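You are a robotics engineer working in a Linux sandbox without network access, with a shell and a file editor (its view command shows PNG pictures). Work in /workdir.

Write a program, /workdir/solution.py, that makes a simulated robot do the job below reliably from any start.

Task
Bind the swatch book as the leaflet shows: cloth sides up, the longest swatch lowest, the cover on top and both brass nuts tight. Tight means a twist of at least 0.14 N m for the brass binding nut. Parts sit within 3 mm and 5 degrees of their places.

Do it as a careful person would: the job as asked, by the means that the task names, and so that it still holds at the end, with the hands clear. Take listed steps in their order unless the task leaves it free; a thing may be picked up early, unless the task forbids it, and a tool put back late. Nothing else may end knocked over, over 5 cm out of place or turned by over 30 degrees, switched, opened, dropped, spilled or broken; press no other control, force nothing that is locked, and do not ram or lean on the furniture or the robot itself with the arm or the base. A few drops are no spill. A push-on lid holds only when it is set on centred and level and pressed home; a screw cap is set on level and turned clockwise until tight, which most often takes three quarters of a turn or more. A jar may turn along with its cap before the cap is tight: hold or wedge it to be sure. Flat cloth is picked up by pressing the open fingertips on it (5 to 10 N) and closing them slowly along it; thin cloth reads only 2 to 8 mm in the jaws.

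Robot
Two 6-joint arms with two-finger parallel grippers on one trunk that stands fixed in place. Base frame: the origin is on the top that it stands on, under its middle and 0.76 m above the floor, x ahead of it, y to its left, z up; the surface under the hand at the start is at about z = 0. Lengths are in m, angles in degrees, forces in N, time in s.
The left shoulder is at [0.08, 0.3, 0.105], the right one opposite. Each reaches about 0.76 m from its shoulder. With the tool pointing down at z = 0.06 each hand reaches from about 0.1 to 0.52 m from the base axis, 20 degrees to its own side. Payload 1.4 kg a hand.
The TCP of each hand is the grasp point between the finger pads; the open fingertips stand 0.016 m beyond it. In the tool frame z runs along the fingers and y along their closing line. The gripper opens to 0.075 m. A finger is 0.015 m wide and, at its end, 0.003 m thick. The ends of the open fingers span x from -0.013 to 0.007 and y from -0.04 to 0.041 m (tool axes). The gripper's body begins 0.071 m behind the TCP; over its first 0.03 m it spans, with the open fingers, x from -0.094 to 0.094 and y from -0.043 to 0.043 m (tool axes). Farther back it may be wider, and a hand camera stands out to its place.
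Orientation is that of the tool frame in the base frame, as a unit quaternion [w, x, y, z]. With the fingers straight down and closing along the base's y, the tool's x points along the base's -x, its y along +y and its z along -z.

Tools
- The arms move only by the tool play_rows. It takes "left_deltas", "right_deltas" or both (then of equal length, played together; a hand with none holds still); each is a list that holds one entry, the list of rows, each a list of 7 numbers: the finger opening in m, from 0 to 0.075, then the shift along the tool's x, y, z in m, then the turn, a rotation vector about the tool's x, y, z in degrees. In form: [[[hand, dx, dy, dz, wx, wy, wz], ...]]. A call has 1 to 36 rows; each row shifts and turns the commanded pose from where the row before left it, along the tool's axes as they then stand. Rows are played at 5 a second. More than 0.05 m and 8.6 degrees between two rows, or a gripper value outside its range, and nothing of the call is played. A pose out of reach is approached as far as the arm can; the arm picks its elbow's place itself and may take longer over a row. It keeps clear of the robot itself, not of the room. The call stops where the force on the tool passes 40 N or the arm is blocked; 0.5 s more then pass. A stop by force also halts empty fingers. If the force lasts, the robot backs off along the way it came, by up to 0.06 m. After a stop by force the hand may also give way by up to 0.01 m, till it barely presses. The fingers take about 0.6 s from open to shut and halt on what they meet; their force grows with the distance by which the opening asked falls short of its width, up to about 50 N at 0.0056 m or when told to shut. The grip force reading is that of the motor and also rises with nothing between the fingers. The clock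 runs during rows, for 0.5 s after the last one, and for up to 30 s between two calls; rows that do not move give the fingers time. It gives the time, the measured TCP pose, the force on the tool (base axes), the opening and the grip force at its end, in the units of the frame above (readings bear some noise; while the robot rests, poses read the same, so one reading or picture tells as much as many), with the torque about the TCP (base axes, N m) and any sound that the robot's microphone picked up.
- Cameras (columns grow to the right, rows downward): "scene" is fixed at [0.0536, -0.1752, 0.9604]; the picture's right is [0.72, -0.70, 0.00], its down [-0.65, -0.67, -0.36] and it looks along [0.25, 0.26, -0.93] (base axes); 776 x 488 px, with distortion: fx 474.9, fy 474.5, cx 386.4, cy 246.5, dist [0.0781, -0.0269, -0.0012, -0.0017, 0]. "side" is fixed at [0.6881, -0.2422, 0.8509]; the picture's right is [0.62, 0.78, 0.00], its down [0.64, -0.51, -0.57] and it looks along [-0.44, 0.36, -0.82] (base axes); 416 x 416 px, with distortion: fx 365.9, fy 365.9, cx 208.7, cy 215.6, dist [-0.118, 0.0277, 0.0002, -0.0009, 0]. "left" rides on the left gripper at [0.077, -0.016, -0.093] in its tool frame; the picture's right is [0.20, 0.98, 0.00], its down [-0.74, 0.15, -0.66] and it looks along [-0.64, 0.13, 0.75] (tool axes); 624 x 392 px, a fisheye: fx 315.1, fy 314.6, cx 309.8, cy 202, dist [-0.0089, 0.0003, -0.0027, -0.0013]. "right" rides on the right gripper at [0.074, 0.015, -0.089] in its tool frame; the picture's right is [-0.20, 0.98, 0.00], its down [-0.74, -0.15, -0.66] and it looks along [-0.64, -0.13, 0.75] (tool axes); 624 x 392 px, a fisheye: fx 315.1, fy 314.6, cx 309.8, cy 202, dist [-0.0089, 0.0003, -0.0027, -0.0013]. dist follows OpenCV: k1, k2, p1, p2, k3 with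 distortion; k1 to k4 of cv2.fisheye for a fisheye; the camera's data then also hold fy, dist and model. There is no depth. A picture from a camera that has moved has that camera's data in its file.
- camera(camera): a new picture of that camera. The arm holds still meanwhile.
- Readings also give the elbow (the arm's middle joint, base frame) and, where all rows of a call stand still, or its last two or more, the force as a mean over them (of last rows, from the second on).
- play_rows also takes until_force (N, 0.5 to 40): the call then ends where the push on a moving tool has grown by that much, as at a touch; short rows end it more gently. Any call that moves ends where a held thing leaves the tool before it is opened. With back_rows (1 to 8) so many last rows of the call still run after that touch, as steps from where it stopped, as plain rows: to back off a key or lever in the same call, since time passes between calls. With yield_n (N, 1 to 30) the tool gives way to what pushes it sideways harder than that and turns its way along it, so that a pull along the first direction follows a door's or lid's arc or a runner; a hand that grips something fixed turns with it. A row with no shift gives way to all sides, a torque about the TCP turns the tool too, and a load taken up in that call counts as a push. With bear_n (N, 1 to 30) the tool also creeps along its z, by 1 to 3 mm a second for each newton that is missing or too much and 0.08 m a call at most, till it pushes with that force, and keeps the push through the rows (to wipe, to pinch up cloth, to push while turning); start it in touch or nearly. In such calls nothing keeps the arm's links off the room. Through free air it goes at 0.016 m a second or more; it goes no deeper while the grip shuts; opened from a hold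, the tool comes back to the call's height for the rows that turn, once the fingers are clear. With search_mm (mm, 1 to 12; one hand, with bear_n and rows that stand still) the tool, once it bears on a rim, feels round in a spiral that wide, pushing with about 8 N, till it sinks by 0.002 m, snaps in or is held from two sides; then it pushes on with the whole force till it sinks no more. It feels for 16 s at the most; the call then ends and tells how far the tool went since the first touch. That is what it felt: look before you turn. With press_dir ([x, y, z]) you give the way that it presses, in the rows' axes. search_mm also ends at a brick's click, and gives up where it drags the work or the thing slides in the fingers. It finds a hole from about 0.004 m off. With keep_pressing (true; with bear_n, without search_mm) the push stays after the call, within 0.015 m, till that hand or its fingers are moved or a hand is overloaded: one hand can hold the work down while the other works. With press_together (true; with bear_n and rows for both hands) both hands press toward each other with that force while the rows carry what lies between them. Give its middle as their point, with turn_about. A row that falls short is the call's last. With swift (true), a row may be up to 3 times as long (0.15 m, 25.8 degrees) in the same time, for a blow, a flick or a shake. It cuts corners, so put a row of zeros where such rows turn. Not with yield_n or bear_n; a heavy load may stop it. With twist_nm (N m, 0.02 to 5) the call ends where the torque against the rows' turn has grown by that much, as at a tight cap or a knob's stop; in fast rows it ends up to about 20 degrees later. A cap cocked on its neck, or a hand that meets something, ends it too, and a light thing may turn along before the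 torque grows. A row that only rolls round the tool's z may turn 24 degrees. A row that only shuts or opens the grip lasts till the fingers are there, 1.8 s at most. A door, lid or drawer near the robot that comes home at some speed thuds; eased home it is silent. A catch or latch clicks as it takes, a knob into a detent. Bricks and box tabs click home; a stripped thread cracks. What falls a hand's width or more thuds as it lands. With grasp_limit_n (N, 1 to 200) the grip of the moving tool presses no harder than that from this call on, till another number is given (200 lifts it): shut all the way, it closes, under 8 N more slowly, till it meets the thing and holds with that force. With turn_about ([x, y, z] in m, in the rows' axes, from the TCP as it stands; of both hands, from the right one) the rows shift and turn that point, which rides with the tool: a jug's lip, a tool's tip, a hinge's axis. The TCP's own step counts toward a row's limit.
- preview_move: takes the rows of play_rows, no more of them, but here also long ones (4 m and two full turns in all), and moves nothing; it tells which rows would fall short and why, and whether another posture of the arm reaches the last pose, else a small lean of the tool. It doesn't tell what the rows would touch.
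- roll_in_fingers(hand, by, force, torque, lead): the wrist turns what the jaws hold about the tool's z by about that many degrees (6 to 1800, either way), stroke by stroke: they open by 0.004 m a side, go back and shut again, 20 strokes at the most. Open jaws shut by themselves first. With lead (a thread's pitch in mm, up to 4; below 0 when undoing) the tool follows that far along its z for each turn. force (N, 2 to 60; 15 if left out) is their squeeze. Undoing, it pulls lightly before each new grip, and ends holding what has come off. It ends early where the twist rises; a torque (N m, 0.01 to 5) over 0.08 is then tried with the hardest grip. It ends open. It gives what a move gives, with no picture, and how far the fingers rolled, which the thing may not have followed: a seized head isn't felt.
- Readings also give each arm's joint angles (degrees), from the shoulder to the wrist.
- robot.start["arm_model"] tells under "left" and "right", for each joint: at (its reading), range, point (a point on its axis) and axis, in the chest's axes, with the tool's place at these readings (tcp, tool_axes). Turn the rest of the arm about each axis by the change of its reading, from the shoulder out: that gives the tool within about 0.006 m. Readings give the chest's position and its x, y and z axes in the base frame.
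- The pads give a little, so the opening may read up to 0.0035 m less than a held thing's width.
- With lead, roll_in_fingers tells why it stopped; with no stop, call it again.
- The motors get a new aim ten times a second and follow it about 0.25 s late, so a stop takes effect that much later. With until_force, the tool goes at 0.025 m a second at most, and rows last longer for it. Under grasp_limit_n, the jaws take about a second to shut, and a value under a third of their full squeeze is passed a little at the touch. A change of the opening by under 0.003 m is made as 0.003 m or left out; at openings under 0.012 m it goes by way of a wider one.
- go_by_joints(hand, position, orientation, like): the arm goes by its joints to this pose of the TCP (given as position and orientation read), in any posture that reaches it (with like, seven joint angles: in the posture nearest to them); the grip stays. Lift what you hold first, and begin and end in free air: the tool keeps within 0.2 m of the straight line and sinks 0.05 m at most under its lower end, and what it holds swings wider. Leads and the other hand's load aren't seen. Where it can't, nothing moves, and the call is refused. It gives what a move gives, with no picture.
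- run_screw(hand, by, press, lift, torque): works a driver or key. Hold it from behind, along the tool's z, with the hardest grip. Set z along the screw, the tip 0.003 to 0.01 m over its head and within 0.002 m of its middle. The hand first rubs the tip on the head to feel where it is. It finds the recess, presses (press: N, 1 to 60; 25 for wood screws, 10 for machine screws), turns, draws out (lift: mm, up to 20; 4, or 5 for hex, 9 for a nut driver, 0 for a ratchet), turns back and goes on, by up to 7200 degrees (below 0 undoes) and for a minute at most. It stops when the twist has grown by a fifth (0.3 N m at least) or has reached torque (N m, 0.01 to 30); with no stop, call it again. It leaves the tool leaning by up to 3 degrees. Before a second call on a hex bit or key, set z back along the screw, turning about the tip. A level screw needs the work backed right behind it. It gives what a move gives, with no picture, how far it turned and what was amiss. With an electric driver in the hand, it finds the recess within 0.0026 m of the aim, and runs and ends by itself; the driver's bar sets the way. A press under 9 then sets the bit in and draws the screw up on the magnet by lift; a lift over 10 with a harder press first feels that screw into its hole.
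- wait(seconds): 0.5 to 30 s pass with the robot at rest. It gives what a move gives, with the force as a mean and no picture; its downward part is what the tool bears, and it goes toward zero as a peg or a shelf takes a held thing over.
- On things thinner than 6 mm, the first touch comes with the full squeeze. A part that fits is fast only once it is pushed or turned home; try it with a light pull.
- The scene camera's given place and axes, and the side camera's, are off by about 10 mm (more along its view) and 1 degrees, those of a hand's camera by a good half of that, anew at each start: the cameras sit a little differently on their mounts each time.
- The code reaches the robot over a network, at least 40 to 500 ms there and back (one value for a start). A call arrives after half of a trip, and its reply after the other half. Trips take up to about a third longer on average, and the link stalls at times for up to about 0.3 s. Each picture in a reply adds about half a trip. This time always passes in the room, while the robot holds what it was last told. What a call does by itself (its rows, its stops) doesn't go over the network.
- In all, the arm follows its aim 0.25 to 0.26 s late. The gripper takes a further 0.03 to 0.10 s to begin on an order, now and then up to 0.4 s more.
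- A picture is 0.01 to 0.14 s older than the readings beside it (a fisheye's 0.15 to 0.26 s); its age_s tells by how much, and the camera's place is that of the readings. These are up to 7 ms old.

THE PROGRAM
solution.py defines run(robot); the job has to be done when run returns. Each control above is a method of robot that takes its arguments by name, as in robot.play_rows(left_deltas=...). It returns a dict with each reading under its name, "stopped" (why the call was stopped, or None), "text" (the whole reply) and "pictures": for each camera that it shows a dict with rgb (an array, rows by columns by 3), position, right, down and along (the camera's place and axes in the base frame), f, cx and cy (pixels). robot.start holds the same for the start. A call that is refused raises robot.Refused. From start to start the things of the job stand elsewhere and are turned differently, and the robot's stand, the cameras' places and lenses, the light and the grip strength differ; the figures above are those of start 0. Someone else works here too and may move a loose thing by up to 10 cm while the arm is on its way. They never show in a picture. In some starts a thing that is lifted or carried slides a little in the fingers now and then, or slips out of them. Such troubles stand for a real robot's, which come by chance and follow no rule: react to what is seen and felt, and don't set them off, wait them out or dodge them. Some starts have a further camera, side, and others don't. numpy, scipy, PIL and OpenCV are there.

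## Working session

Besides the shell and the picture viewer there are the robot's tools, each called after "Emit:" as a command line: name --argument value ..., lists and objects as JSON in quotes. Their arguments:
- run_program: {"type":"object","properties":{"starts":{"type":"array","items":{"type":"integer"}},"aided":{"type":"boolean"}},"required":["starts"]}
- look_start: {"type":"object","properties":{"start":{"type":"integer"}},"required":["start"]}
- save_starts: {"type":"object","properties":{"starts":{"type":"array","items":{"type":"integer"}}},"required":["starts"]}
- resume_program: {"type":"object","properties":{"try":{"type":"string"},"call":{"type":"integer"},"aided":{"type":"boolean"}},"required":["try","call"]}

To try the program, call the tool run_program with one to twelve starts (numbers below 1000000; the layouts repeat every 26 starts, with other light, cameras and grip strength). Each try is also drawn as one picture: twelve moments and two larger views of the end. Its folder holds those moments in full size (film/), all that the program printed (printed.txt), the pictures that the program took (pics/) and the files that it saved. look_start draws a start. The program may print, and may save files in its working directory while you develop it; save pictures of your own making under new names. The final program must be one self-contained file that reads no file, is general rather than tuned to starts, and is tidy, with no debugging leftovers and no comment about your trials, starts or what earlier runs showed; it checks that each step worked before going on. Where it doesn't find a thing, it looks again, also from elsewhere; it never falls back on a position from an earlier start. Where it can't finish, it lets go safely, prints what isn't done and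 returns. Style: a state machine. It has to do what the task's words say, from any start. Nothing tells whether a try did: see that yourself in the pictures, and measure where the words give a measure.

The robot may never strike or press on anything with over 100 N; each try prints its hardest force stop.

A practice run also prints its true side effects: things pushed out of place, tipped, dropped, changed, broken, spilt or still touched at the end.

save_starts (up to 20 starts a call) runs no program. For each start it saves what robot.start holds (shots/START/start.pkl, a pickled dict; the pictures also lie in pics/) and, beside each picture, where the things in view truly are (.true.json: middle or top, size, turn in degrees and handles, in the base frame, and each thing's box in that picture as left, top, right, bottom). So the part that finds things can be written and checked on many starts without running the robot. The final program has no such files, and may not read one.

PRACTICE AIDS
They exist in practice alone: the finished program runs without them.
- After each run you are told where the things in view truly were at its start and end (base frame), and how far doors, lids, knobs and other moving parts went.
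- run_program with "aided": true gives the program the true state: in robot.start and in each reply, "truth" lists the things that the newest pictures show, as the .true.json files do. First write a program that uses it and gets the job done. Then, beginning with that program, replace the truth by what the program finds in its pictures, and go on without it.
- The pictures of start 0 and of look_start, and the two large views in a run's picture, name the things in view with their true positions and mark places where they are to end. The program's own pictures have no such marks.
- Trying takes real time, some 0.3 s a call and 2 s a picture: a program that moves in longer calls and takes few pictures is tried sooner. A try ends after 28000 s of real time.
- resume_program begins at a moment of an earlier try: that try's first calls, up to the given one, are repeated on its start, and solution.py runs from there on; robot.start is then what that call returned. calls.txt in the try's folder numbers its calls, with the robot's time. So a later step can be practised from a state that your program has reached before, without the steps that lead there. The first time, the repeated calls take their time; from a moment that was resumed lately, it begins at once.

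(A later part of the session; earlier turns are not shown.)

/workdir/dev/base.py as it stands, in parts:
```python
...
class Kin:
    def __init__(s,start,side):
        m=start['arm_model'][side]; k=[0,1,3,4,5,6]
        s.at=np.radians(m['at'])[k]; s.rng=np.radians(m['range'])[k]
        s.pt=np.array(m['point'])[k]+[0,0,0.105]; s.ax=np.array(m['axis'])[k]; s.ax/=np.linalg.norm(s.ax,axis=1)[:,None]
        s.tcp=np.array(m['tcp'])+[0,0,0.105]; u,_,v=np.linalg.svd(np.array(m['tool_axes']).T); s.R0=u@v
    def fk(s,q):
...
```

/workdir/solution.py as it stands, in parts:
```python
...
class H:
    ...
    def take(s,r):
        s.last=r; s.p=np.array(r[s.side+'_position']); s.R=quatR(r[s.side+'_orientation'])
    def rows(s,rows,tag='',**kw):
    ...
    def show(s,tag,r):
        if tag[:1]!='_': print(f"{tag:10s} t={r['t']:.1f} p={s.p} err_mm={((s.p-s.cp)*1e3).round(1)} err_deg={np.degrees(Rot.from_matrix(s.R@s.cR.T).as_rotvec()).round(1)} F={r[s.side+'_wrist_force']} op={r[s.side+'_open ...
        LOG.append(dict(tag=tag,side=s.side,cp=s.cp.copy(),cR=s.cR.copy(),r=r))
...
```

View /workdir/v/a.png

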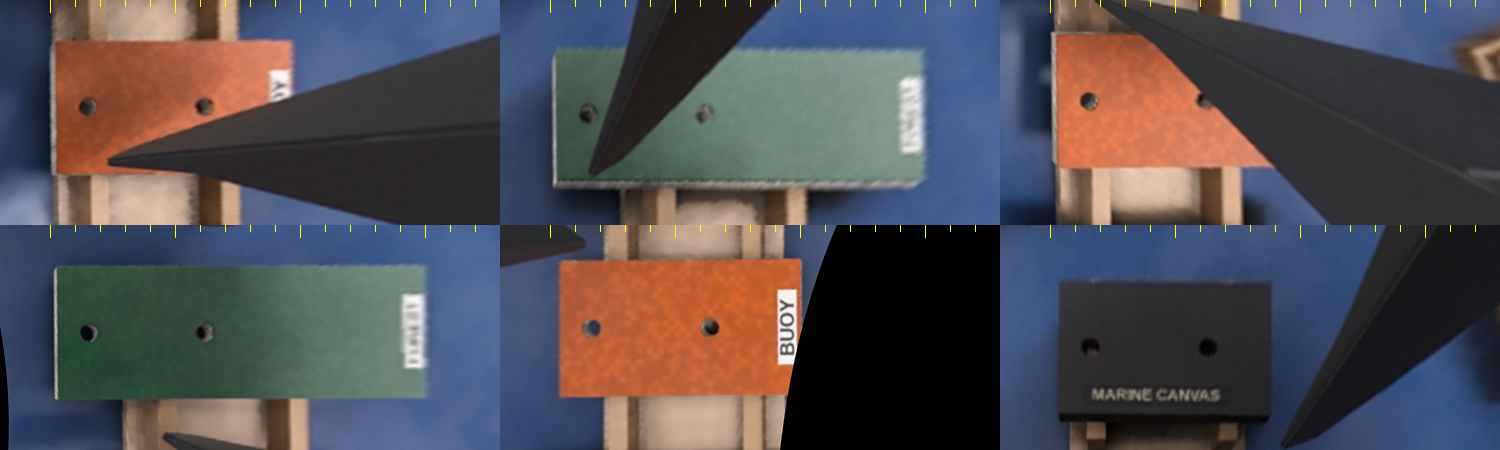

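```bash
cd /workdir
mkdir -p src; cat > src/a_head.py <<'EOF'
"""Bind the canvas swatch book: swatches, longest first, then the cover and the two nuts."""
from dataclasses import dataclass
from functools import partial

import cv2
import numpy as np
from scipy.spatial.transform import Rotation

MM = 0.001
DEG = np.pi / 180


# --------------------------------------------------------------------------------------------
# Poses are 4 x 4 matrices. A twist is a rotation vector followed by a shift.
# --------------------------------------------------------------------------------------------

def pose(axes=None, origin=(0, 0, 0)):
    result = np.eye(4)
    if axes is not None:
        result[:3, :3] = axes
    result[:3, 3] = origin
    return result


def twist(vector):
    return pose(cv2.Rodrigues(np.array(vector[:3], float))[0], vector[3:])


def untwist(frame):
    return np.r_[Rotation.from_matrix(frame[:3, :3]).as_rotvec(), frame[:3, 3]]


def shift(x=0.0, y=0.0, z=0.0):
    return pose(None, (x, y, z))


def turn(x=0.0, y=0.0, z=0.0):
    return twist((x, y, z, 0, 0, 0))


def inverse(frame):
    return pose(frame[:3, :3].T, -frame[:3, :3].T @ frame[:3, 3])


def carry(frame, points):
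    return np.asarray(points, float) @ frame[:3, :3].T + frame[:3, 3]


def flat(x, y, z, yaw):
    return shift(x, y, z) @ turn(z=yaw)


def yaw_of(frame):
    return np.arctan2(frame[1, 0], frame[0, 0])


def tilt_of(frame):
    return np.arccos(np.clip(frame[2, 2], -1, 1))


def levelled(frame, z):
    return flat(frame[0, 3], frame[1, 3], z, yaw_of(frame))


def wrapped(angle):
    return (angle + np.pi) % (2 * np.pi) - np.pi


def adjoint(frame):
    """The matrix that takes a twist from the frame's own axes to its parent's."""
    axes, origin = frame[:3, :3], frame[:3, 3]
    return np.block([[axes, np.zeros((3, 3))], [np.cross(origin, axes.T).T, axes]])


def spread(tilt, yaw, across, height):
    """The covariance of a twist with these standard deviations."""
    return np.diag(np.square([tilt, tilt, yaw, across, across, height]))


def blend(start, end, share):
    step = untwist(inverse(start) @ end)
    return start @ twist(step * share)


# --------------------------------------------------------------------------------------------
# The kit. A plate's frame lies in its top face, midway between its holes, with x to its free
# end. The jig's frame lies on the table, midway between its posts, with x along the book.
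# --------------------------------------------------------------------------------------------

WIDTH, THICKNESS = 55 * MM, 4 * MM
HOLES, HOLE_RADIUS, SPINE = (-24 * MM, 24 * MM), 3.5 * MM, -37 * MM
POST_TOP, POST_RADIUS, BACK_TOP, REST_TOP = 57 * MM, 2.66 * MM, 10 * MM, 13 * MM
NUT_RADIUS, NUT_HEIGHT, NUT_BORE = 10.3 * MM, 14 * MM, 2.9 * MM
JIG_MIDDLE = 53.3 * MM

FINGER_EDGES = np.array([[4.23, 0.25, 17.18], [-7.57, -0.34, 14.56], [-55.45, 2.44, -39.83],
                         [5.78, 2.55, 16.25], [5.87, 7.42, -11.16], [6.0, 21.48, -45.13]]) * MM
FINGERTIP, WIDE_OPEN = 16 * MM, 75 * MM
DOWNWARD = pose(np.diag([-1.0, 1.0, -1.0]))


# --------------------------------------------------------------------------------------------
# Outlines: what a camera at `eye` sees of a thing, as named runs of points with tangents.
# --------------------------------------------------------------------------------------------

def line(start, end, count, margin=2 * MM):
    start, end = np.array(start, float), np.array(end, float)
    length = np.linalg.norm(end - start)
    along = (end - start) / length
    steps = np.linspace(margin, length - margin, count)[:, None]
    return np.hstack([start + steps * along, np.tile(along, (count, 1))])


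def arc(centre, radius, count, middle=0.0, span=2 * np.pi):
    angle = middle + ((np.arange(count) + 0.5) / count - 0.5) * span
    cos, sin, zero = np.cos(angle), np.sin(angle), np.zeros(count)
    return np.c_[np.array(centre) + radius * np.c_[cos, sin, zero], -sin, cos, zero]


def cylinder_sides(x, radius, low, high, eye, count):
    away = np.arctan2(-eye[1], x - eye[0])
    touch = np.pi / 2 + np.arcsin(min(1.0, radius / max(np.hypot(eye[1], x - eye[0]), MM)))
    feet = [(x + radius * np.cos(angle), radius * np.sin(angle)) for angle in (away - touch, away + touch)]
    return np.vstack([line((*foot, low), (*foot, high), count, MM) for foot in feet]), away


def plate_outline(length, eye):
    end, half = SPINE + length, WIDTH / 2
    count = round(length / (3.5 * MM))
    return {"spine": line((SPINE, half, 0), (SPINE, -half, 0), 18),
            "near": line((SPINE, -half, 0), (end, -half, 0), count),
            "end": line((end, -half, 0), (end, half, 0), 14),
            "far": line((end, half, 0), (SPINE, half, 0), count),
            "hole 0": arc((HOLES[0], 0, 0), HOLE_RADIUS, 20),
            "hole 1": arc((HOLES[1], 0, 0), HOLE_RADIUS, 20)}


def jig_outline(stack_top, eye):
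    inner, rails, board = np.array([[91.2, 29.55, 9.0], [103.2, 39.9, 8.6], [105.1, 42.9, 4.7]]) * MM
    middle = np.array([JIG_MIDDLE, 0, 0])
    runs = {"inner": [], "outer": []}
    for axis, count in ((0, 16), (1, 40)):
        for sign in (1, -1):
            out = sign * (eye - middle)[axis]
            outermost = max((rails, board, board * (1, 1, 0)),
                            key=lambda edge: (edge[axis] - out) / (eye[2] - edge[2]))
            for name, edge in (("inner", inner), ("outer", outermost)):
                ends = np.tile(edge, (2, 1))
                ends[:, axis] *= sign
                ends[0, 1 - axis] *= -1
                runs[name].append(line(*(ends + middle), count, 4 * MM))
    runs = {name: np.vstack(parts) for name, parts in runs.items()}
    for index, x in enumerate(HOLES):
        sides, away = cylinder_sides(x, POST_RADIUS, stack_top, POST_TOP - 1.5 * MM, eye, 12)
        runs[f"post {index}"] = np.vstack([sides, arc((x, 0, POST_TOP - 2.3 * MM), POST_RADIUS, 8, away, np.pi)])
    return runs


def nut_outline(eye):
    """The nut's frame lies in its top face."""
    sides, away = cylinder_sides(0, NUT_RADIUS, -NUT_HEIGHT, 0, eye, 5)
    return {"rim": arc((0, 0, 0), NUT_RADIUS, 48), "bore": arc((0, 0, 0), NUT_BORE, 20), "sides": sides}


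def finger_outline(opening, eye):
    corner = FINGER_EDGES + (0, opening / 2, 0)
    run = np.vstack([line(corner[0], corner[1], 6, 1.5 * MM), line(corner[1], corner[2], 20, 3 * MM),
                     line(corner[3], corner[4], 12, 1.5 * MM), line(corner[4], corner[5], 20, 3 * MM),
                     line(corner[0], corner[3], 2, 0.5 * MM)])
    return {"one": run, "other": run * (1, -1, 1, 1, -1, 1)}


def box_edges(x_range, y_range, z_range):
    """Points along the top and bottom rims of a box."""
    corners = [(x_range[0], y_range[0]), (x_range[1], y_range[0]), (x_range[1], y_range[1]), (x_range[0], y_range[1])]
    return np.vstack([line((*corners[i - 1], z), (*corners[i], z), 12, 0)[:, :3] for i in range(4) for z in z_range])


def plate_body(length):
    return box_edges((SPINE, SPINE + length), (-WIDTH / 2, WIDTH / 2), (-THICKNESS, 0))


EOF
cat > src/b_picture.py <<'EOF'
# --------------------------------------------------------------------------------------------
# Pictures, and fitting outlines to their edges
# --------------------------------------------------------------------------------------------

def camera_pose(data):
    axes = np.array([data["right"], data["down"], data["along"]]).T
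    return pose(Rotation.from_matrix(axes).as_matrix(), data["position"])


@dataclass
class Fit:
    """An outline laid on a picture."""
    in_camera: np.ndarray
    information: np.ndarray
    matched: dict
    visible: dict

    def share(self, *names):
        names = names or self.matched
        return sum(self.matched[name] for name in names) / max(1, sum(self.visible[name] for name in names))

    def count(self, *names):
        return sum(self.matched[name] for name in names or self.matched)


class Picture:
    def __init__(self, data, eye=None):
        self.data = data
        self.eye = camera_pose(data) if eye is None else eye
        colour = cv2.cvtColor(data["rgb"].astype(np.float32) / 255, cv2.COLOR_RGB2Lab)
        self.lab = cv2.GaussianBlur(colour, (0, 0), 0.6)
        self.lens = np.zeros(colour.shape[:2], np.uint8)
        self.lens[2:-2, 2:-2] = 1
        if data.get("model") == "fisheye":
            rows, columns = np.indices(self.lens.shape)
            self.lens[np.hypot(columns - data["cx"], rows - data["cy"]) > 0.98 * data["f"]] = 0
        self.clear = self.lens.copy()

    def project(self, points):
        """Pixels of points that are given in the camera's frame."""
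        x, y, z = np.moveaxis(points, -1, 0)
        k = np.r_[self.data.get("dist", ()), np.zeros(5)]
        if self.data.get("model") == "fisheye":
            radius = np.hypot(x, y) + 1e-12
            angle = np.minimum(np.arctan2(radius, z), 1.5)
            scale = angle * np.polyval([k[3], k[2], k[1], k[0], 1], angle ** 2) / radius
            u, v = x * scale, y * scale
        else:
            x, y = (np.clip(value / np.maximum(z, 1e-6), -1.2, 1.2) for value in (x, y))
            square = x * x + y * y
            scale = np.polyval([k[4], k[1], k[0], 1], square)
            u = x * scale + 2 * k[2] * x * y + k[3] * (square + 2 * x * x)
            v = y * scale + k[2] * (square + 2 * y * y) + 2 * k[3] * x * y
        return np.stack([self.data["f"] * u + self.data["cx"],
                         self.data.get("fy", self.data["f"]) * v + self.data["cy"]], -1)

    @staticmethod
    def sample(image, pixels, method=cv2.INTER_LINEAR):
        grid = np.asarray(pixels, np.float32)
        values = cv2.remap(image, grid.reshape(len(grid), -1, 2), None, method)
        return values.reshape(grid.shape[:-1] + image.shape[2:])

    def without(self, *bodies, mask=None):
        """The mask of usable pixels, less these convex bodies (points in the camera's frame)."""
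        mask = (self.clear if mask is None else mask).copy()
        for body in bodies:
            hull = cv2.convexHull(self.project(body).round().astype(np.int32))
            cv2.fillConvexPoly(mask, hull, 0)
            cv2.polylines(mask, [hull], True, 0, 5)
        return mask

    def directions(self, points, tangents):
        pixels = self.project(points)
        along = self.project(points + 1e-4 * tangents) - pixels
        along /= np.linalg.norm(along, axis=-1, keepdims=True) + 1e-12
        return pixels, along, np.stack([-along[..., 1], along[..., 0]], -1)

    def nearest_edges(self, points, tangents, reach, mask):
        """For each outline point, the best colour edge within `reach` pixels across the outline."""
        pixels, along, across = self.directions(points, tangents)
        steps = np.arange(-reach - 1, reach + 1.01, 0.5)
        grid = pixels[:, None] + steps[None, :, None] * across[:, None]
        profile = sum(self.sample(self.lab, grid + side * along[:, None], cv2.INTER_CUBIC) for side in (-1, 0, 1)) / 3
        slope = np.linalg.norm(profile[:, 2:] - profile[:, :-2], axis=2)
        steps, before, here, after = steps[2:-2], slope[:, :-2], slope[:, 1:-1], slope[:, 2:]
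        usable = self.sample(mask, grid[:, 2:-2], cv2.INTER_NEAREST) > 0
        peaks = usable & (here >= before) & (here >= after) & (here > 1.5)
        score = peaks * np.sqrt(here) * np.exp(-0.5 * (steps / (0.8 * reach)) ** 2)
        best = (np.arange(len(points)), score.argmax(1))
        bend = before[best] - 2 * here[best] + after[best] - 1e-6
        offset = steps[best[1]] + 0.25 * (before[best] - after[best]) / bend
        visible = usable[:, len(steps) // 2]
        return pixels + offset[:, None] * across, across, visible & (score[best] > 0), visible, here[best]

    def fit(self, outline, guess, doubt, reach=6, mask=None, start=None):
        """Refine a thing's pose in the camera's frame; `doubt` is the guess's covariance."""
        mask = self.clear if mask is None else mask
        prior = np.linalg.inv(doubt)
        found = guess if start is None else start
        for width in [wide for wide in (14, 10, 8, 6, 5, 4, 3, 3) if wide <= reach] + [2, 2, 2]:
            runs = outline(inverse(found)[:3, 3])
            points, tangents = np.hsplit(np.vstack(list(runs.values())), 2)
            edges, across, met, visible, strength = self.nearest_edges(
                carry(found, points), tangents @ found[:3, :3].T, width, mask)
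            trust = met * strength ** 2 / (strength ** 2 + 9) / (0.5 * width) ** 2
            for _ in range(3):
                seen = carry(found, points)
                pixels = self.project(seen)
                error = np.sum((pixels - edges) * across, 1)
                pull = np.stack([np.sum((self.project(seen + 1e-6 * axis) - pixels) * across, 1) / 1e-6
                                 for axis in found[:3, :3].T], 1)
                jacobian = np.hstack([np.cross(points, pull), pull])
                weight = trust / (1 + (error / (0.25 * width)) ** 2)
                information = jacobian.T @ (jacobian * weight[:, None])
                gradient = jacobian.T @ (weight * error) + prior @ untwist(inverse(guess) @ found)
                found = found @ twist(-np.linalg.solve(information + prior, gradient))
        names = np.repeat(list(runs), [len(run) for run in runs.values()])
        close = met & (np.abs(error) < 0.8)
        return Fit(found, information, {name: int(close[names == name].sum()) for name in runs},
                   {name: int(visible[names == name].sum()) for name in runs})

    def best_shift(self, outline, guess, axes, extent, step, mask=None):
        """The guess, moved over a grid along two of its axes to where edges support it best."""
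        mask = self.clear if mask is None else mask
        points, tangents = np.hsplit(np.vstack(list(outline(inverse(guess)[:3, 3]).values())), 2)
        steps = np.arange(-extent, extent + step / 2, step)
        offsets = np.stack(np.meshgrid(steps, steps), -1).reshape(-1, 2) @ np.asarray(axes)
        pixels, _, across = self.directions(carry(guess, points + offsets[:, None]), tangents @ guess[:3, :3].T)
        soft = cv2.GaussianBlur(self.lab, (0, 0), 1.0)
        contrast = np.linalg.norm(self.sample(soft, pixels + 1.5 * across) - self.sample(soft, pixels - 1.5 * across), axis=2)
        support = np.where(self.sample(mask, pixels, cv2.INTER_NEAREST) > 0, contrast / (contrast + 8), 0.2)
        return guess @ shift(*offsets[support.sum(1).argmax()])


EOF
cat > src/d_arm.py <<'EOF'
# --------------------------------------------------------------------------------------------
# An arm: kinematics, calibration from what its camera sees, and motion
# --------------------------------------------------------------------------------------------

class Setback(Exception):
    """A step did not work as meant."""


class Arm:
    JOINTS = [0, 1, 3, 4, 5, 6]
    # Calibration: joint offsets, joint sag per lever, camera mount, the jig's x, y and yaw.
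    PRIOR = np.r_[np.zeros(6), 0, -0.03, -0.03, -0.15, -0.15, 0, np.zeros(9)]
    PRIOR_SPREAD = np.r_[[0.025] * 6, 1e-6, 0.05, 0.05, 0.15, 0.15, 1e-6, [0.008] * 3, [0.006] * 3, 0.02, 0.02, 0.03]
    PLAY = spread(0.12 * DEG, 0.12 * DEG, 0.6 * MM, 0.4 * MM)

    def __init__(self, robot, side):
        self.robot, self.side = robot, side
        start = robot.start
        model = start["arm_model"][side]
        chest = pose(np.array(start["chest axes"]).T, start["chest position"])
        self.home = np.radians(model["at"])[self.JOINTS]
        self.limits = np.radians(model["range"])[self.JOINTS]
        self.points = carry(chest, np.array(model["point"])[self.JOINTS])
        axes = np.array(model["axis"])[self.JOINTS] @ chest[:3, :3].T
        self.axes = axes / np.linalg.norm(axes, axis=1, keepdims=True)
        self.home_tool = chest @ pose(Rotation.from_matrix(np.array(model["tool_axes"]).T).as_matrix(), model["tcp"])
        self.take(start)
        self.command = self.read_tool
        self.jaws = WIDE_OPEN
        self.nominal_mount = inverse(self.read_tool) @ camera_pose(start["pictures"][side])
        self.calibration = self.PRIOR.copy()
        self.sightings = []
        self.mount_fits = []
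        self.first_jig = None

    # Kinematics

    def chain(self, joints):
        """The tool's pose, and each joint's twist in the base frame."""
        frame, twists = np.eye(4), np.empty((6, 6))
        for index, (point, axis, angle) in enumerate(zip(self.points, self.axes, joints - self.home)):
            (x, y, z), (a, b, c) = frame[:3, :3] @ point + frame[:3, 3], frame[:3, :3] @ axis
            twists[:, index] = a, b, c, y * c - z * b, z * a - x * c, x * b - y * a
            rotation = cv2.Rodrigues(axis * angle)[0]
            frame = frame @ pose(rotation, point - rotation @ point)
        return frame @ self.home_tool, twists

    def levers(self, joints):
        tool, twists = self.chain(joints)
        x, y, _ = carry(tool, (-0.04, 0, -0.12))
        return twists[5] + twists[0] * y - twists[1] * x

    def true_chain(self, joints):
        return self.chain(joints + self.calibration[:6] + self.calibration[6:12] * self.levers(joints))

    def solve(self, goal, joints, chain=None):
        """Joints near the given ones that put the tool at the goal, and how far they miss it."""
        joints, scale = joints.copy(), np.repeat([0.2, 1.0], 3)
        for _ in range(25):
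            tool, twists = (chain or self.true_chain)(joints)
            error = untwist(inverse(tool) @ goal) * scale
            if np.linalg.norm(error) < 2e-5:
                break
            jacobian = (adjoint(inverse(tool)) @ twists) * scale[:, None]
            step = np.linalg.solve(jacobian.T @ jacobian + 2e-5 * np.eye(6), jacobian.T @ error)
            joints += step * min(1.0, 0.4 / (np.abs(step).max() + 1e-9))
        return joints, np.linalg.norm(error)

    def posture(self, goal):
        """The elbow-up joints for a tool pose, and the angle by which they keep off their limits."""
        bearing = np.arctan2(*(carry(goal, (-0.044, 0, -0.185)) - self.points[0])[1::-1])
        seed = np.radians([0, 25, 80, 70, 90, 0])
        seed[0] = bearing * np.sign(self.axes[0, 2])
        seed[5] = wrapped(yaw_of(goal) - bearing - np.pi) * np.sign(self.axes[5, 2])
        joints, miss = self.solve(goal, seed)
        room = np.minimum(joints - self.limits[:, 0], self.limits[:, 1] - joints) - (0, 0, 12 * DEG, 0, 0, 0)
        return joints, room.min() if miss < 0.5 * MM else -np.inf

    # Calibration

    @property
    def mount(self):
        return self.nominal_mount @ twist(self.calibration[12:18])

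    @property
    def jig(self):
        x, y, yaw = self.calibration[18:]
        return self.first_jig @ flat(x, y, 0, yaw)

    @property
    def tool(self):
        return self.true_chain(self.joints)[0]

    def learn_mount(self, picture):
        """Find the camera's place on the hand from the fingers in its picture."""
        outline, guess = partial(finger_outline, self.opening), inverse(self.nominal_mount)
        lever = adjoint(self.nominal_mount)
        doubt = lever @ np.diag(self.PRIOR_SPREAD[12:18] ** 2) @ lever.T
        starts = [picture.best_shift(outline, shift(z=depth) @ guess, guess[:2, :3], 11 * MM, MM, picture.lens)
                  for depth in np.arange(-15, 16, 6) * MM]
        fit = max((picture.fit(outline, guess, doubt, 6, picture.lens, start) for start in starts), key=Fit.count)
        if min(fit.share("one"), fit.share("other")) < 0.6:
            return False
        self.mount_fits.append((untwist(guess @ inverse(fit.in_camera)), lever.T @ fit.information @ lever))
        self.calibrate()
        return True

    def learn(self, picture, fit, height=None):
        """Calibrate with a sight of the jig, or of a thing that lies level at a known height."""
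        noise = np.linalg.inv(fit.information + np.linalg.inv(spread(0.5, 0.5, 0.1, 0.1))) + self.PLAY
        if height is not None:
            noise += spread(0.15 * DEG, 1.0, 1.0, 0.3 * MM)
        self.sightings.append((picture.joints, self.levers(picture.joints), fit.in_camera, np.linalg.inv(noise), height))
        self.calibrate()
        picture.eye = self.true_chain(picture.joints)[0] @ self.mount

    def calibrate(self):
        for _ in range(3):
            normal = np.diag(self.PRIOR_SPREAD ** -2)
            gradient = normal @ (self.calibration - self.PRIOR)
            for value, information in self.mount_fits:
                normal[12:18, 12:18] += information
                gradient[12:18] += information @ (self.calibration[12:18] - value)
            for joints, levers, in_camera, information, height in self.sightings:
                tool, twists = self.chain(joints + self.calibration[:6] + self.calibration[6:12] * levers)
                seen = tool @ self.mount @ in_camera
                error = untwist(inverse(self.jig if height is None else levelled(seen, height)) @ seen)
                moves = adjoint(inverse(seen)) @ twists
                jig_moves = -np.eye(6)[:, [3, 4, 2]] * (height is None)
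                jacobian = np.hstack([moves, moves * levers, adjoint(inverse(in_camera)), jig_moves])
                weight = information / max(1.0, np.sqrt(error @ information @ error / 12))
                normal += jacobian.T @ weight @ jacobian
                gradient += jacobian.T @ weight @ error
            self.calibration = self.calibration - np.linalg.solve(normal, gradient)

    # Readings

    def take(self, reply):
        side = self.side
        w, x, y, z = reply[f"{side}_orientation"]
        self.read_tool = pose(Rotation.from_quat([x, y, z, w]).as_matrix(), reply[f"{side}_position"])
        rough = np.radians(reply[f"{side}_joint angles"])[self.JOINTS]
        self.joints = self.solve(self.read_tool, rough, self.chain)[0]
        self.opening = reply[f"{side}_opening"]
        self.force = np.array(reply.get(f"{side}_mean force", reply[f"{side}_wrist_force"]))
        self.reply = reply

    def picture_from(self, data):
        picture = Picture(data, self.tool @ self.mount)
        picture.joints = self.joints
        camera = inverse(self.mount)
        bodies = [box_edges((-0.09, 0.012), (-0.07, 0.07), (-0.1, -0.066))]
        corner = FINGER_EDGES + (0, self.opening / 2, 0)
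        base = np.array([[6 * MM, self.opening / 2, -0.056], corner[5] + (0, 2 * MM, -9 * MM), corner[5] + (-0.05, 0, -0.02)])
        for part in (corner[[0, 1, 2, 3, 4]], np.vstack([corner[[1, 2, 4, 5]], base])):
            bodies += [part, part * (1, -1, 1)]
        picture.clear = picture.without(*(carry(camera, body) for body in bodies))
        return picture

    def look(self):
        return self.picture_from(self.robot.camera(camera=self.side)["pictures"][self.side])

    # Motion

    def play(self, poses, hold=0, **options):
        """Lead the command through these poses (as read); tell whether it got to the last."""
        rows, last = [], self.command
        for goal in list(poses) + [poses[-1] if poses else last] * hold:
            step = untwist(inverse(last) @ goal)
            count = max(1, int(np.ceil(max(np.linalg.norm(step[:3]) / (8 * DEG), np.linalg.norm(step[3:]) / 0.04))))
            for frame in [blend(last, goal, (index + 1) / count) for index in range(count)]:
                step = untwist(inverse(last) @ frame)
                rows.append(([self.jaws, *step[3:], *np.degrees(step[:3])], frame))
                last = frame
        for first in range(0, len(rows), 36):
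            batch = rows[first:first + 36]
            deltas = [[[float(value) for value in row] for row, _ in batch]]
            self.take(self.robot.play_rows(**{f"{self.side}_deltas": deltas}, **options))
            self.command = batch[-1][1]
            lag = untwist(inverse(self.command) @ self.read_tool)
            if (self.reply["stopped"] or "out of reach" in self.reply["text"]
                    or np.linalg.norm(lag[3:]) > 0.025 or np.linalg.norm(lag[:3]) > 6 * DEG):
                self.command = self.read_tool
                return False
        return True

    def as_read(self, goal, near=None):
        """The joints, kept within their limits, and the reading that go with a true tool pose."""
        joints, _ = self.solve(goal, self.joints if near is None else near)
        joints = np.clip(joints, self.limits[:, 0] + 1.5 * DEG, self.limits[:, 1] - 1.5 * DEG)
        return joints, self.chain(joints)[0]

    @property
    def aim(self):
        """The true pose that the command stands for."""
        return self.true_chain(self.solve(self.command, self.joints, self.chain)[0])[0]

    def glide(self, *goals, step=0.02, hold=2, **options):
        """Move on straight lines through true tool poses."""
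        poses, last, joints = [], self.aim, self.joints
        for goal in goals:
            way = untwist(inverse(last) @ goal)
            count = max(1, int(np.ceil(max(np.linalg.norm(way[:3]) / (5 * DEG), np.linalg.norm(way[3:]) / step))))
            for index in range(count):
                joints, reading = self.as_read(blend(last, goal, (index + 1) / count), joints)
                poses.append(reading)
            last = goal
        return self.play(poses, hold, **options)

    def swing(self, goal, hold=2):
        """Move to a true tool pose round the arm's base, with the height changing evenly."""
        start, first = self.aim, self.solve(self.command, self.joints, self.chain)[0]
        final, room = self.posture(goal)
        if room < -4 * DEG:
            raise Setback(f"the {self.side} arm does not reach there")
        distance = np.linalg.norm(goal[:3, 3] - start[:3, 3])
        count = int(max(np.abs(final - first).max() / (6 * DEG), distance / 0.022)) + 2
        poses = []
        for share in (np.arange(count) + 1) / count:
            share -= 0.4 * np.sin(2 * np.pi * share) / (2 * np.pi)
            joints = first + share * (final - first)
            frame = self.true_chain(joints)[0]
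            frame[2, 3] = start[2, 3] + share * (goal[2, 3] - start[2, 3])
            poses.append(self.as_read(frame, joints)[1])
        return self.play(poses, hold)

    def settle(self, goal, tolerance=0.5 * MM, tries=5):
        """Lead the command beyond the goal until the joints' friction leaves the tool on it."""
        for _ in range(tries):
            error = inverse(self.tool) @ goal
            if np.linalg.norm(untwist(error) * (0.05, 0.05, 0.05, 1, 1, 0.5)) < tolerance:
                return True
            aim = self.aim @ twist(0.7 * untwist(error))
            lead = untwist(inverse(goal) @ aim)
            self.glide(goal @ twist(lead * min(1.0, 6 * MM / (np.linalg.norm(lead[3:]) + 1e-9))), hold=1)
        return False

    def set_jaws(self, opening, hold=4, **options):
        self.jaws = opening
        return self.play([], hold, **options)


EOF
cat > build.sh <<'EOF'
#!/bin/bash
cd /workdir; cat src/*.py > dev/lib.py; cat dev/lib.py "$@" > solution.py; python3 -m py_compile solution.py && wc -l solution.py
EOF
chmod +x build.sh
cat > dev/dbg.py <<'EOF'

import pickle, time
np.set_printoptions(precision=2, suppress=True, linewidth=200)
PICS = []
def show(T): v = untwist(T); return f"[{v[3]*1e3:.1f} {v[4]*1e3:.1f} {v[5]*1e3:.1f} | {np.degrees(v[0]):.1f} {np.degrees(v[1]):.1f} {np.degrees(v[2]):.1f}]"
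def where(T): return f"({T[0,3]*1e3:.1f} {T[1,3]*1e3:.1f} {T[2,3]*1e3:.1f} yaw {np.degrees(yaw_of(T)):.1f} tilt {np.degrees(T[0,2]):.1f} {np.degrees(T[1,2]):.1f})"
def overlay(name, picture, *items, k=2):
    im = cv2.resize(picture.data['rgb'][..., ::-1], None, fx=k, fy=k, interpolation=cv2.INTER_CUBIC)
    for (outline, T), col in zip(items, ((0,255,0),(255,0,255),(255,255,0),(0,0,255))):
        X = np.vstack(list(outline(inverse(T)[:3,3]).values()))[:, :3]
        for u in picture.project(carry(T, X)):
            x, y = ((u+.5)*k-.5).round().astype(int); im[max(y,0):max(y+2,0), max(x,0):max(x+2,0)] = col
    cv2.imwrite(name+'.png', im)
def extra(r):
    return [x for x in r['text'].split('\n') if not any(x.startswith(k) for k in ('t:','left_','right_','chest','taken','left joints','right joints'))]
def true_of(robot, key):
    r = robot.camera(camera='scene'); return [(x['centre'], x['yaw'], x['tilt']) for x in r.get('truth', []) if key in x['name']]
def true_plate(robot, key):
    x = [x for x in robot.start['truth'] if key in x['name']][0]; L = x['size'][0]
    return flat(*x['centre'][:2], x['centre'][2]+0.002, x['yaw']*DEG) @ shift(-L/2-SPINE), L
EOF
cat > dev/exp_1.py <<'EOF'
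def see_jig(arm, top=BACK_TOP, hide=(), first=False, name=None):
    p = arm.look(); outline = partial(jig_outline, top); guess = inverse(p.eye) @ arm.jig
    mask = p.without(*hide)
    doubt = spread(3*DEG, 3*DEG, 0.02, 0.015) if first else spread(0.5*DEG, 0.5*DEG, 0.002, 0.002)
    start = p.best_shift(outline, guess, np.eye(3)[:2], 0.025, 0.002, mask) if first else None
    f = p.fit(outline, guess, doubt, 14 if first else 5, mask, start)
    print('jig', show(inverse(guess) @ f.in_camera), f.matched, f.visible)
    arm.learn(p, f)
    if name: overlay(name, p, (outline, f.in_camera))
    return p, f
def run(robot):
    t0=time.time()
    L = Arm(robot, 'left')
    print('mount', L.learn_mount(L.picture_from(robot.start['pictures']['left'])), L.calibration[12:18]*1e3)
    L.first_jig = flat(0.28, 0.06+JIG_MIDDLE, 0, -90*DEG)
    for i,(x, y, z, yaw) in enumerate(((0.0,0,0.13,0), (0.0,0.03,0.1,40), (0.01,-0.03,0.09,-20), (0,0,0.095,0))):
        L.swing(L.jig @ flat(x, y, z, yaw*DEG) @ DOWNWARD, 3); see_jig(L, first=i<2)
    print('cal', np.degrees(L.calibration[:12]), L.calibration[12:]*1e3)
    P, length = true_plate(robot, 'green'); outline = partial(plate_outline, length)
    grip = shift(0.025, 0, FINGERTIP-0.008) @ DOWNWARD
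    L.swing(shift(z=0.07) @ P @ shift(-0.02) @ grip, 3)
    for h in (0.035, 0.016, None):
        p = L.look(); guess = inverse(p.eye) @ P
        f = p.fit(outline, guess, spread(1.5*DEG, 3*DEG, 0.008, 0.005), 10, None, p.best_shift(outline, guess, np.eye(3)[:2], 0.012, 0.001))
        print('plate', where(p.eye @ f.in_camera), f.matched, f.visible); L.learn(p, f, 0.017); P = levelled(p.eye @ f.in_camera, 0.017); print('  ->', where(p.eye @ f.in_camera))
        if h: L.glide(shift(z=h) @ P @ grip, hold=3)
    overlay('o_pre', p, (outline, f.in_camera))
    L.settle(shift(z=0.014) @ P @ grip, 0.001)
    L.glide(P @ grip, step=0.005); print('at grip', show(inverse(P @ grip) @ L.tool), L.force)
    L.set_jaws(0.0, 7, grasp_limit_n=20); print('closed', L.opening, L.reply['left_grip_force'], extra(L.reply))
    def held(guess, name=None):
        p = L.look(); f = p.fit(outline, inverse(L.mount) @ guess, spread(3*DEG, 2*DEG, 0.004, 0.003), 8)
        H = L.mount @ f.in_camera; print('held', show(grip @ H), f.matched, f.visible)
        if name: overlay(name, p, (outline, f.in_camera))
        return H, p, f
    H = inverse(grip)
    H, _, _ = held(H)
    L.glide(shift(z=0.06) @ L.aim, step=0.01); H, _, _ = held(H, 'o_held'); print(true_of(robot, 'green'), where(L.tool @ H))
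    top = lambda x, y, z: L.jig @ shift(x, y, POST_TOP + THICKNESS + z) @ inverse(H)
    L.swing(top(0.0, 0.04, 0.012), 3); H, _, _ = held(H)
    see_jig(L, hide=[carry(inverse(L.mount) @ H, plate_body(length))], name='o_side')
    L.glide(top(0, 0, 0.008))
    for z in (0.005, 0.002):
        L.glide(top(0, 0, z), step=0.002); print('glide', show(inverse(top(0,0,z)) @ L.tool)); ok = L.settle(top(0, 0, z)); print('settled', ok, show(inverse(top(0,0,z)) @ L.tool), L.reply['t'])
        H, p, f = held(H); overlay(f'o_hover{z*1e3:.0f}', p, (partial(jig_outline, BACK_TOP), inverse(p.eye) @ L.jig), k=3)
    print(true_of(robot, 'green'), where(L.tool @ H))
    for i in range(5):
        L.glide(shift(z=-0.003) @ L.aim, step=0.0015); print('down', show(inverse(L.jig) @ L.tool @ H), L.force, extra(L.reply))
    H, p, f = held(H); overlay('o_in', p, (outline, f.in_camera), k=3)
    for i in range(4):
        L.glide(shift(z=-0.009) @ L.aim, step=0.003); print('down', show(inverse(L.jig) @ L.tool @ H), L.force, extra(L.reply))
    H, p, f = held(H)
    L.set_jaws(0.066); L.glide(shift(z=0.07) @ L.aim); print(true_of(robot, 'green'))
    see_jig(L, name='o_end')
    print('real', time.time()-t0)
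EOF
./build.sh dev/dbg.py dev/exp_1.py
```

```text
633 solution.py
```

Emit:
run_program --starts '[0]' --aided true

```text
start 0: the program ran to its end; ended at 67 s after 52 calls; force stops 0; side effects: none; picture: runs/006_start0/film.png
truly, at the start (base frame, m): blue canvas swatch middle [0.349, -0.154, 0.015], turned -84.0 degrees; beige canvas swatch middle [0.205, 0.372, 0.015], turned -112.0 degrees; green canvas swatch middle [0.442, 0.278, 0.015], turned -112.0 degrees; yellow canvas swatch middle [0.18, -0.172, 0.015], turned -84.0 degrees; red canvas swatch middle [0.284, 0.341, 0.015], turned -112.0 degrees; grey canvas swatch middle [0.433, -0.145, 0.015], turned -84.0 degrees; teal canvas swatch middle [0.264, -0.163, 0.015], turned -84.0 degrees; orange canvas swatch middle [0.363, 0.31, 0.015], turned -112.0 degrees; swatch book cover middle [0.443, 0.063, 0.015], turned -102.0 degrees; brass binding nut middle [0.37, 0.063, 0.007], turned -168.0 degrees; brass binding nut middle [0.2, 0.138, 0.007], turned -106.0 degrees; swatch rest middle [0.323, 0.325, 0.007], turned -112.0 degrees; rain hood middle [0.36, -0.4, 0.016], turned 0.0 degrees; swatch rest middle [0.306, -0.158, 0.007], turned -84.0 degrees; cracked louver middle [0.23, -0.41, 0.017], turned 0.0 degrees; knurled hood nut middle [0.5, -0.49, 0.012], turned 0.0 degrees
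truly, at the end (base frame, m): blue canvas swatch middle [0.349, -0.154, 0.015], turned -84.0 degrees; beige canvas swatch middle [0.205, 0.372, 0.015], turned -112.0 degrees; green canvas swatch middle [0.279, 0.074, 0.013], turned -89.0 degrees; yellow canvas swatch middle [0.18, -0.172, 0.015], turned -84.0 degrees; red canvas swatch middle [0.284, 0.341, 0.015], turned -112.0 degrees; grey canvas swatch middle [0.433, -0.145, 0.015], turned -84.0 degrees; teal canvas swatch middle [0.264, -0.163, 0.015], turned -84.0 degrees; orange canvas swatch middle [0.363, 0.31, 0.015], turned -112.0 degrees; swatch book cover middle [0.443, 0.063, 0.015], turned -102.0 degrees; brass binding nut middle [0.37, 0.063, 0.007], turned -168.0 degrees; brass binding nut middle [0.2, 0.138, 0.007], turned -106.0 degrees; swatch book back middle [0.279, 0.06, 0.031], turned -90.0 degrees; rain hood middle [0.36, -0.4, 0.016], turned 0.0 degrees; swatch rest middle [0.443, 0.063, 0.007], turned -102.0 degrees; swatch rest middle [0.306, -0.158, 0.007], turned -84.0 degrees; cracked louver middle [0.23, -0.41, 0.017], turned 0.0 degrees
 | -1.2 0.5 0.2] {'spine': 18, 'near': 29, 'end': 11, 'far': 34, 'hole 0': 10, 'hole 1': 15} {'spine': 18, 'near': 29, 'end': 14, 'far': 34, 'hole 0': 20, 'hole 1': 20}
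held [0.3 0.0 0.5 | -0.7 3.8 0.2] {'spine': 18, 'near': 29, 'end': 13, 'far': 35, 'hole 0': 6, 'hole 1': 10} {'spine': 18, 'near': 29, 'end': 14, 'far': 35, 'hole 0': 20, 'hole 1': 20}
[([0.442, 0.279, 0.069], -112.0, 3)] (455.5 318.2 73.2 yaw -111.6 tilt -0.3 -3.7)
held [1.1 -0.0 0.2 | -0.2 3.9 0.1] {'spine': 18, 'near': 29, 'end': 11, 'far': 34, 'hole 0': 18, 'hole 1': 17} {'spine': 18, 'near': 29, 'end': 14, 'far': 35, 'hole 0': 20, 'hole 1': 20}
jig [1.4 -0.9 1.5 | -0.0 -0.0 -0.3] {'inner': 36, 'outer': 34, 'post 0': 27, 'post 1': 30} {'inner': 36, 'outer': 34, 'post 0': 32, 'post 1': 32}
glide [1.6 0.6 1.8 | 0.3 0.3 -0.2]
settled False [-0.5 -0.5 -0.7 | -0.3 -0.1 0.1] 42.7
held [1.1 -0.0 0.4 | -0.1 4.0 0.1] {'spine': 18, 'near': 29, 'end': 13, 'far': 35, 'hole 0': 17, 'hole 1': 17} {'spine': 18, 'near': 29, 'end': 14, 'far': 35, 'hole 0': 20, 'hole 1': 20}
glide [0.7 -0.5 -0.7 | -0.2 0.1 0.0]
settled True [0.1 -0.3 0.5 | 0.0 -0.1 -0.0] 46.5
held [1.0 0.0 0.5 | -0.5 4.0 0.1] {'spine': 18, 'near': 29, 'end': 14, 'far': 34, 'hole 0': 15, 'hole 1': 16} {'spine': 18, 'near': 29, 'end': 14, 'far': 34, 'hole 0': 20, 'hole 1': 20}
[([0.279, 0.073, 0.062], -90.0, 0)] (283.2 118.9 62.6 yaw -90.3 tilt 0.4 0.1)
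down [0.9 1.1 61.2 | -0.2 -0.3 0.1] [-0.23 -0.34  0.73] []
down [0.9 0.6 58.6 | -0.2 -0.3 0.1] [-0.17 -0.52  0.34] []
down [0.3 0.1 54.5 | -0.3 -0.2 0.1] [ 1.22 -1.76  0.69] []
down [0.5 0.5 53.1 | -0.2 -0.3 0.1] [-0.3   0.03  1.09] []
down [0.4 -0.1 49.0 | -0.3 -0.2 0.1] [ 0.83 -1.27  1.26] []
held [1.1 -0.0 0.4 | -0.1 3.9 0.2] {'spine': 18, 'near': 29, 'end': 14, 'far': 34, 'hole 0': 9, 'hole 1': 14} {'spine': 18, 'near': 29, 'end': 14, 'far': 34, 'hole 0': 20, 'hole 1': 20}
down [0.4 0.2 39.9 | 0.2 -0.4 0.1] [-0.21 -0.09  0.87] []
down [0.9 0.4 30.9 | 0.2 -0.4 0.1] [-0.1  -1.05  1.18] []
down [-0.4 1.1 21.9 | 0.2 -0.4 0.1] [-0.33 -0.7   1.41] []
down [-0.0 1.4 18.8 | 0.2 -0.4 0.1] [ 1.13 -1.74  5.37] []
held [0.1 -0.5 1.3 | -0.4 4.1 0.2] {'spine': 18, 'near': 18, 'end': 14, 'far': 34, 'hole 0': 5, 'hole 1': 8} {'spine': 18, 'near': 27, 'end': 14, 'far': 34, 'hole 0': 20, 'hole 1': 20}
[([0.279, 0.074, 0.013], -89.0, 0)]
jig [-0.4 0.2 0.4 | 0.6 -0.1 0.1] {'inner': 105, 'outer': 82, 'post 0': 16, 'post 1': 16} {'inner': 105, 'outer': 83, 'post 0': 32, 'post 1': 32}
real 253.16628050804138
```

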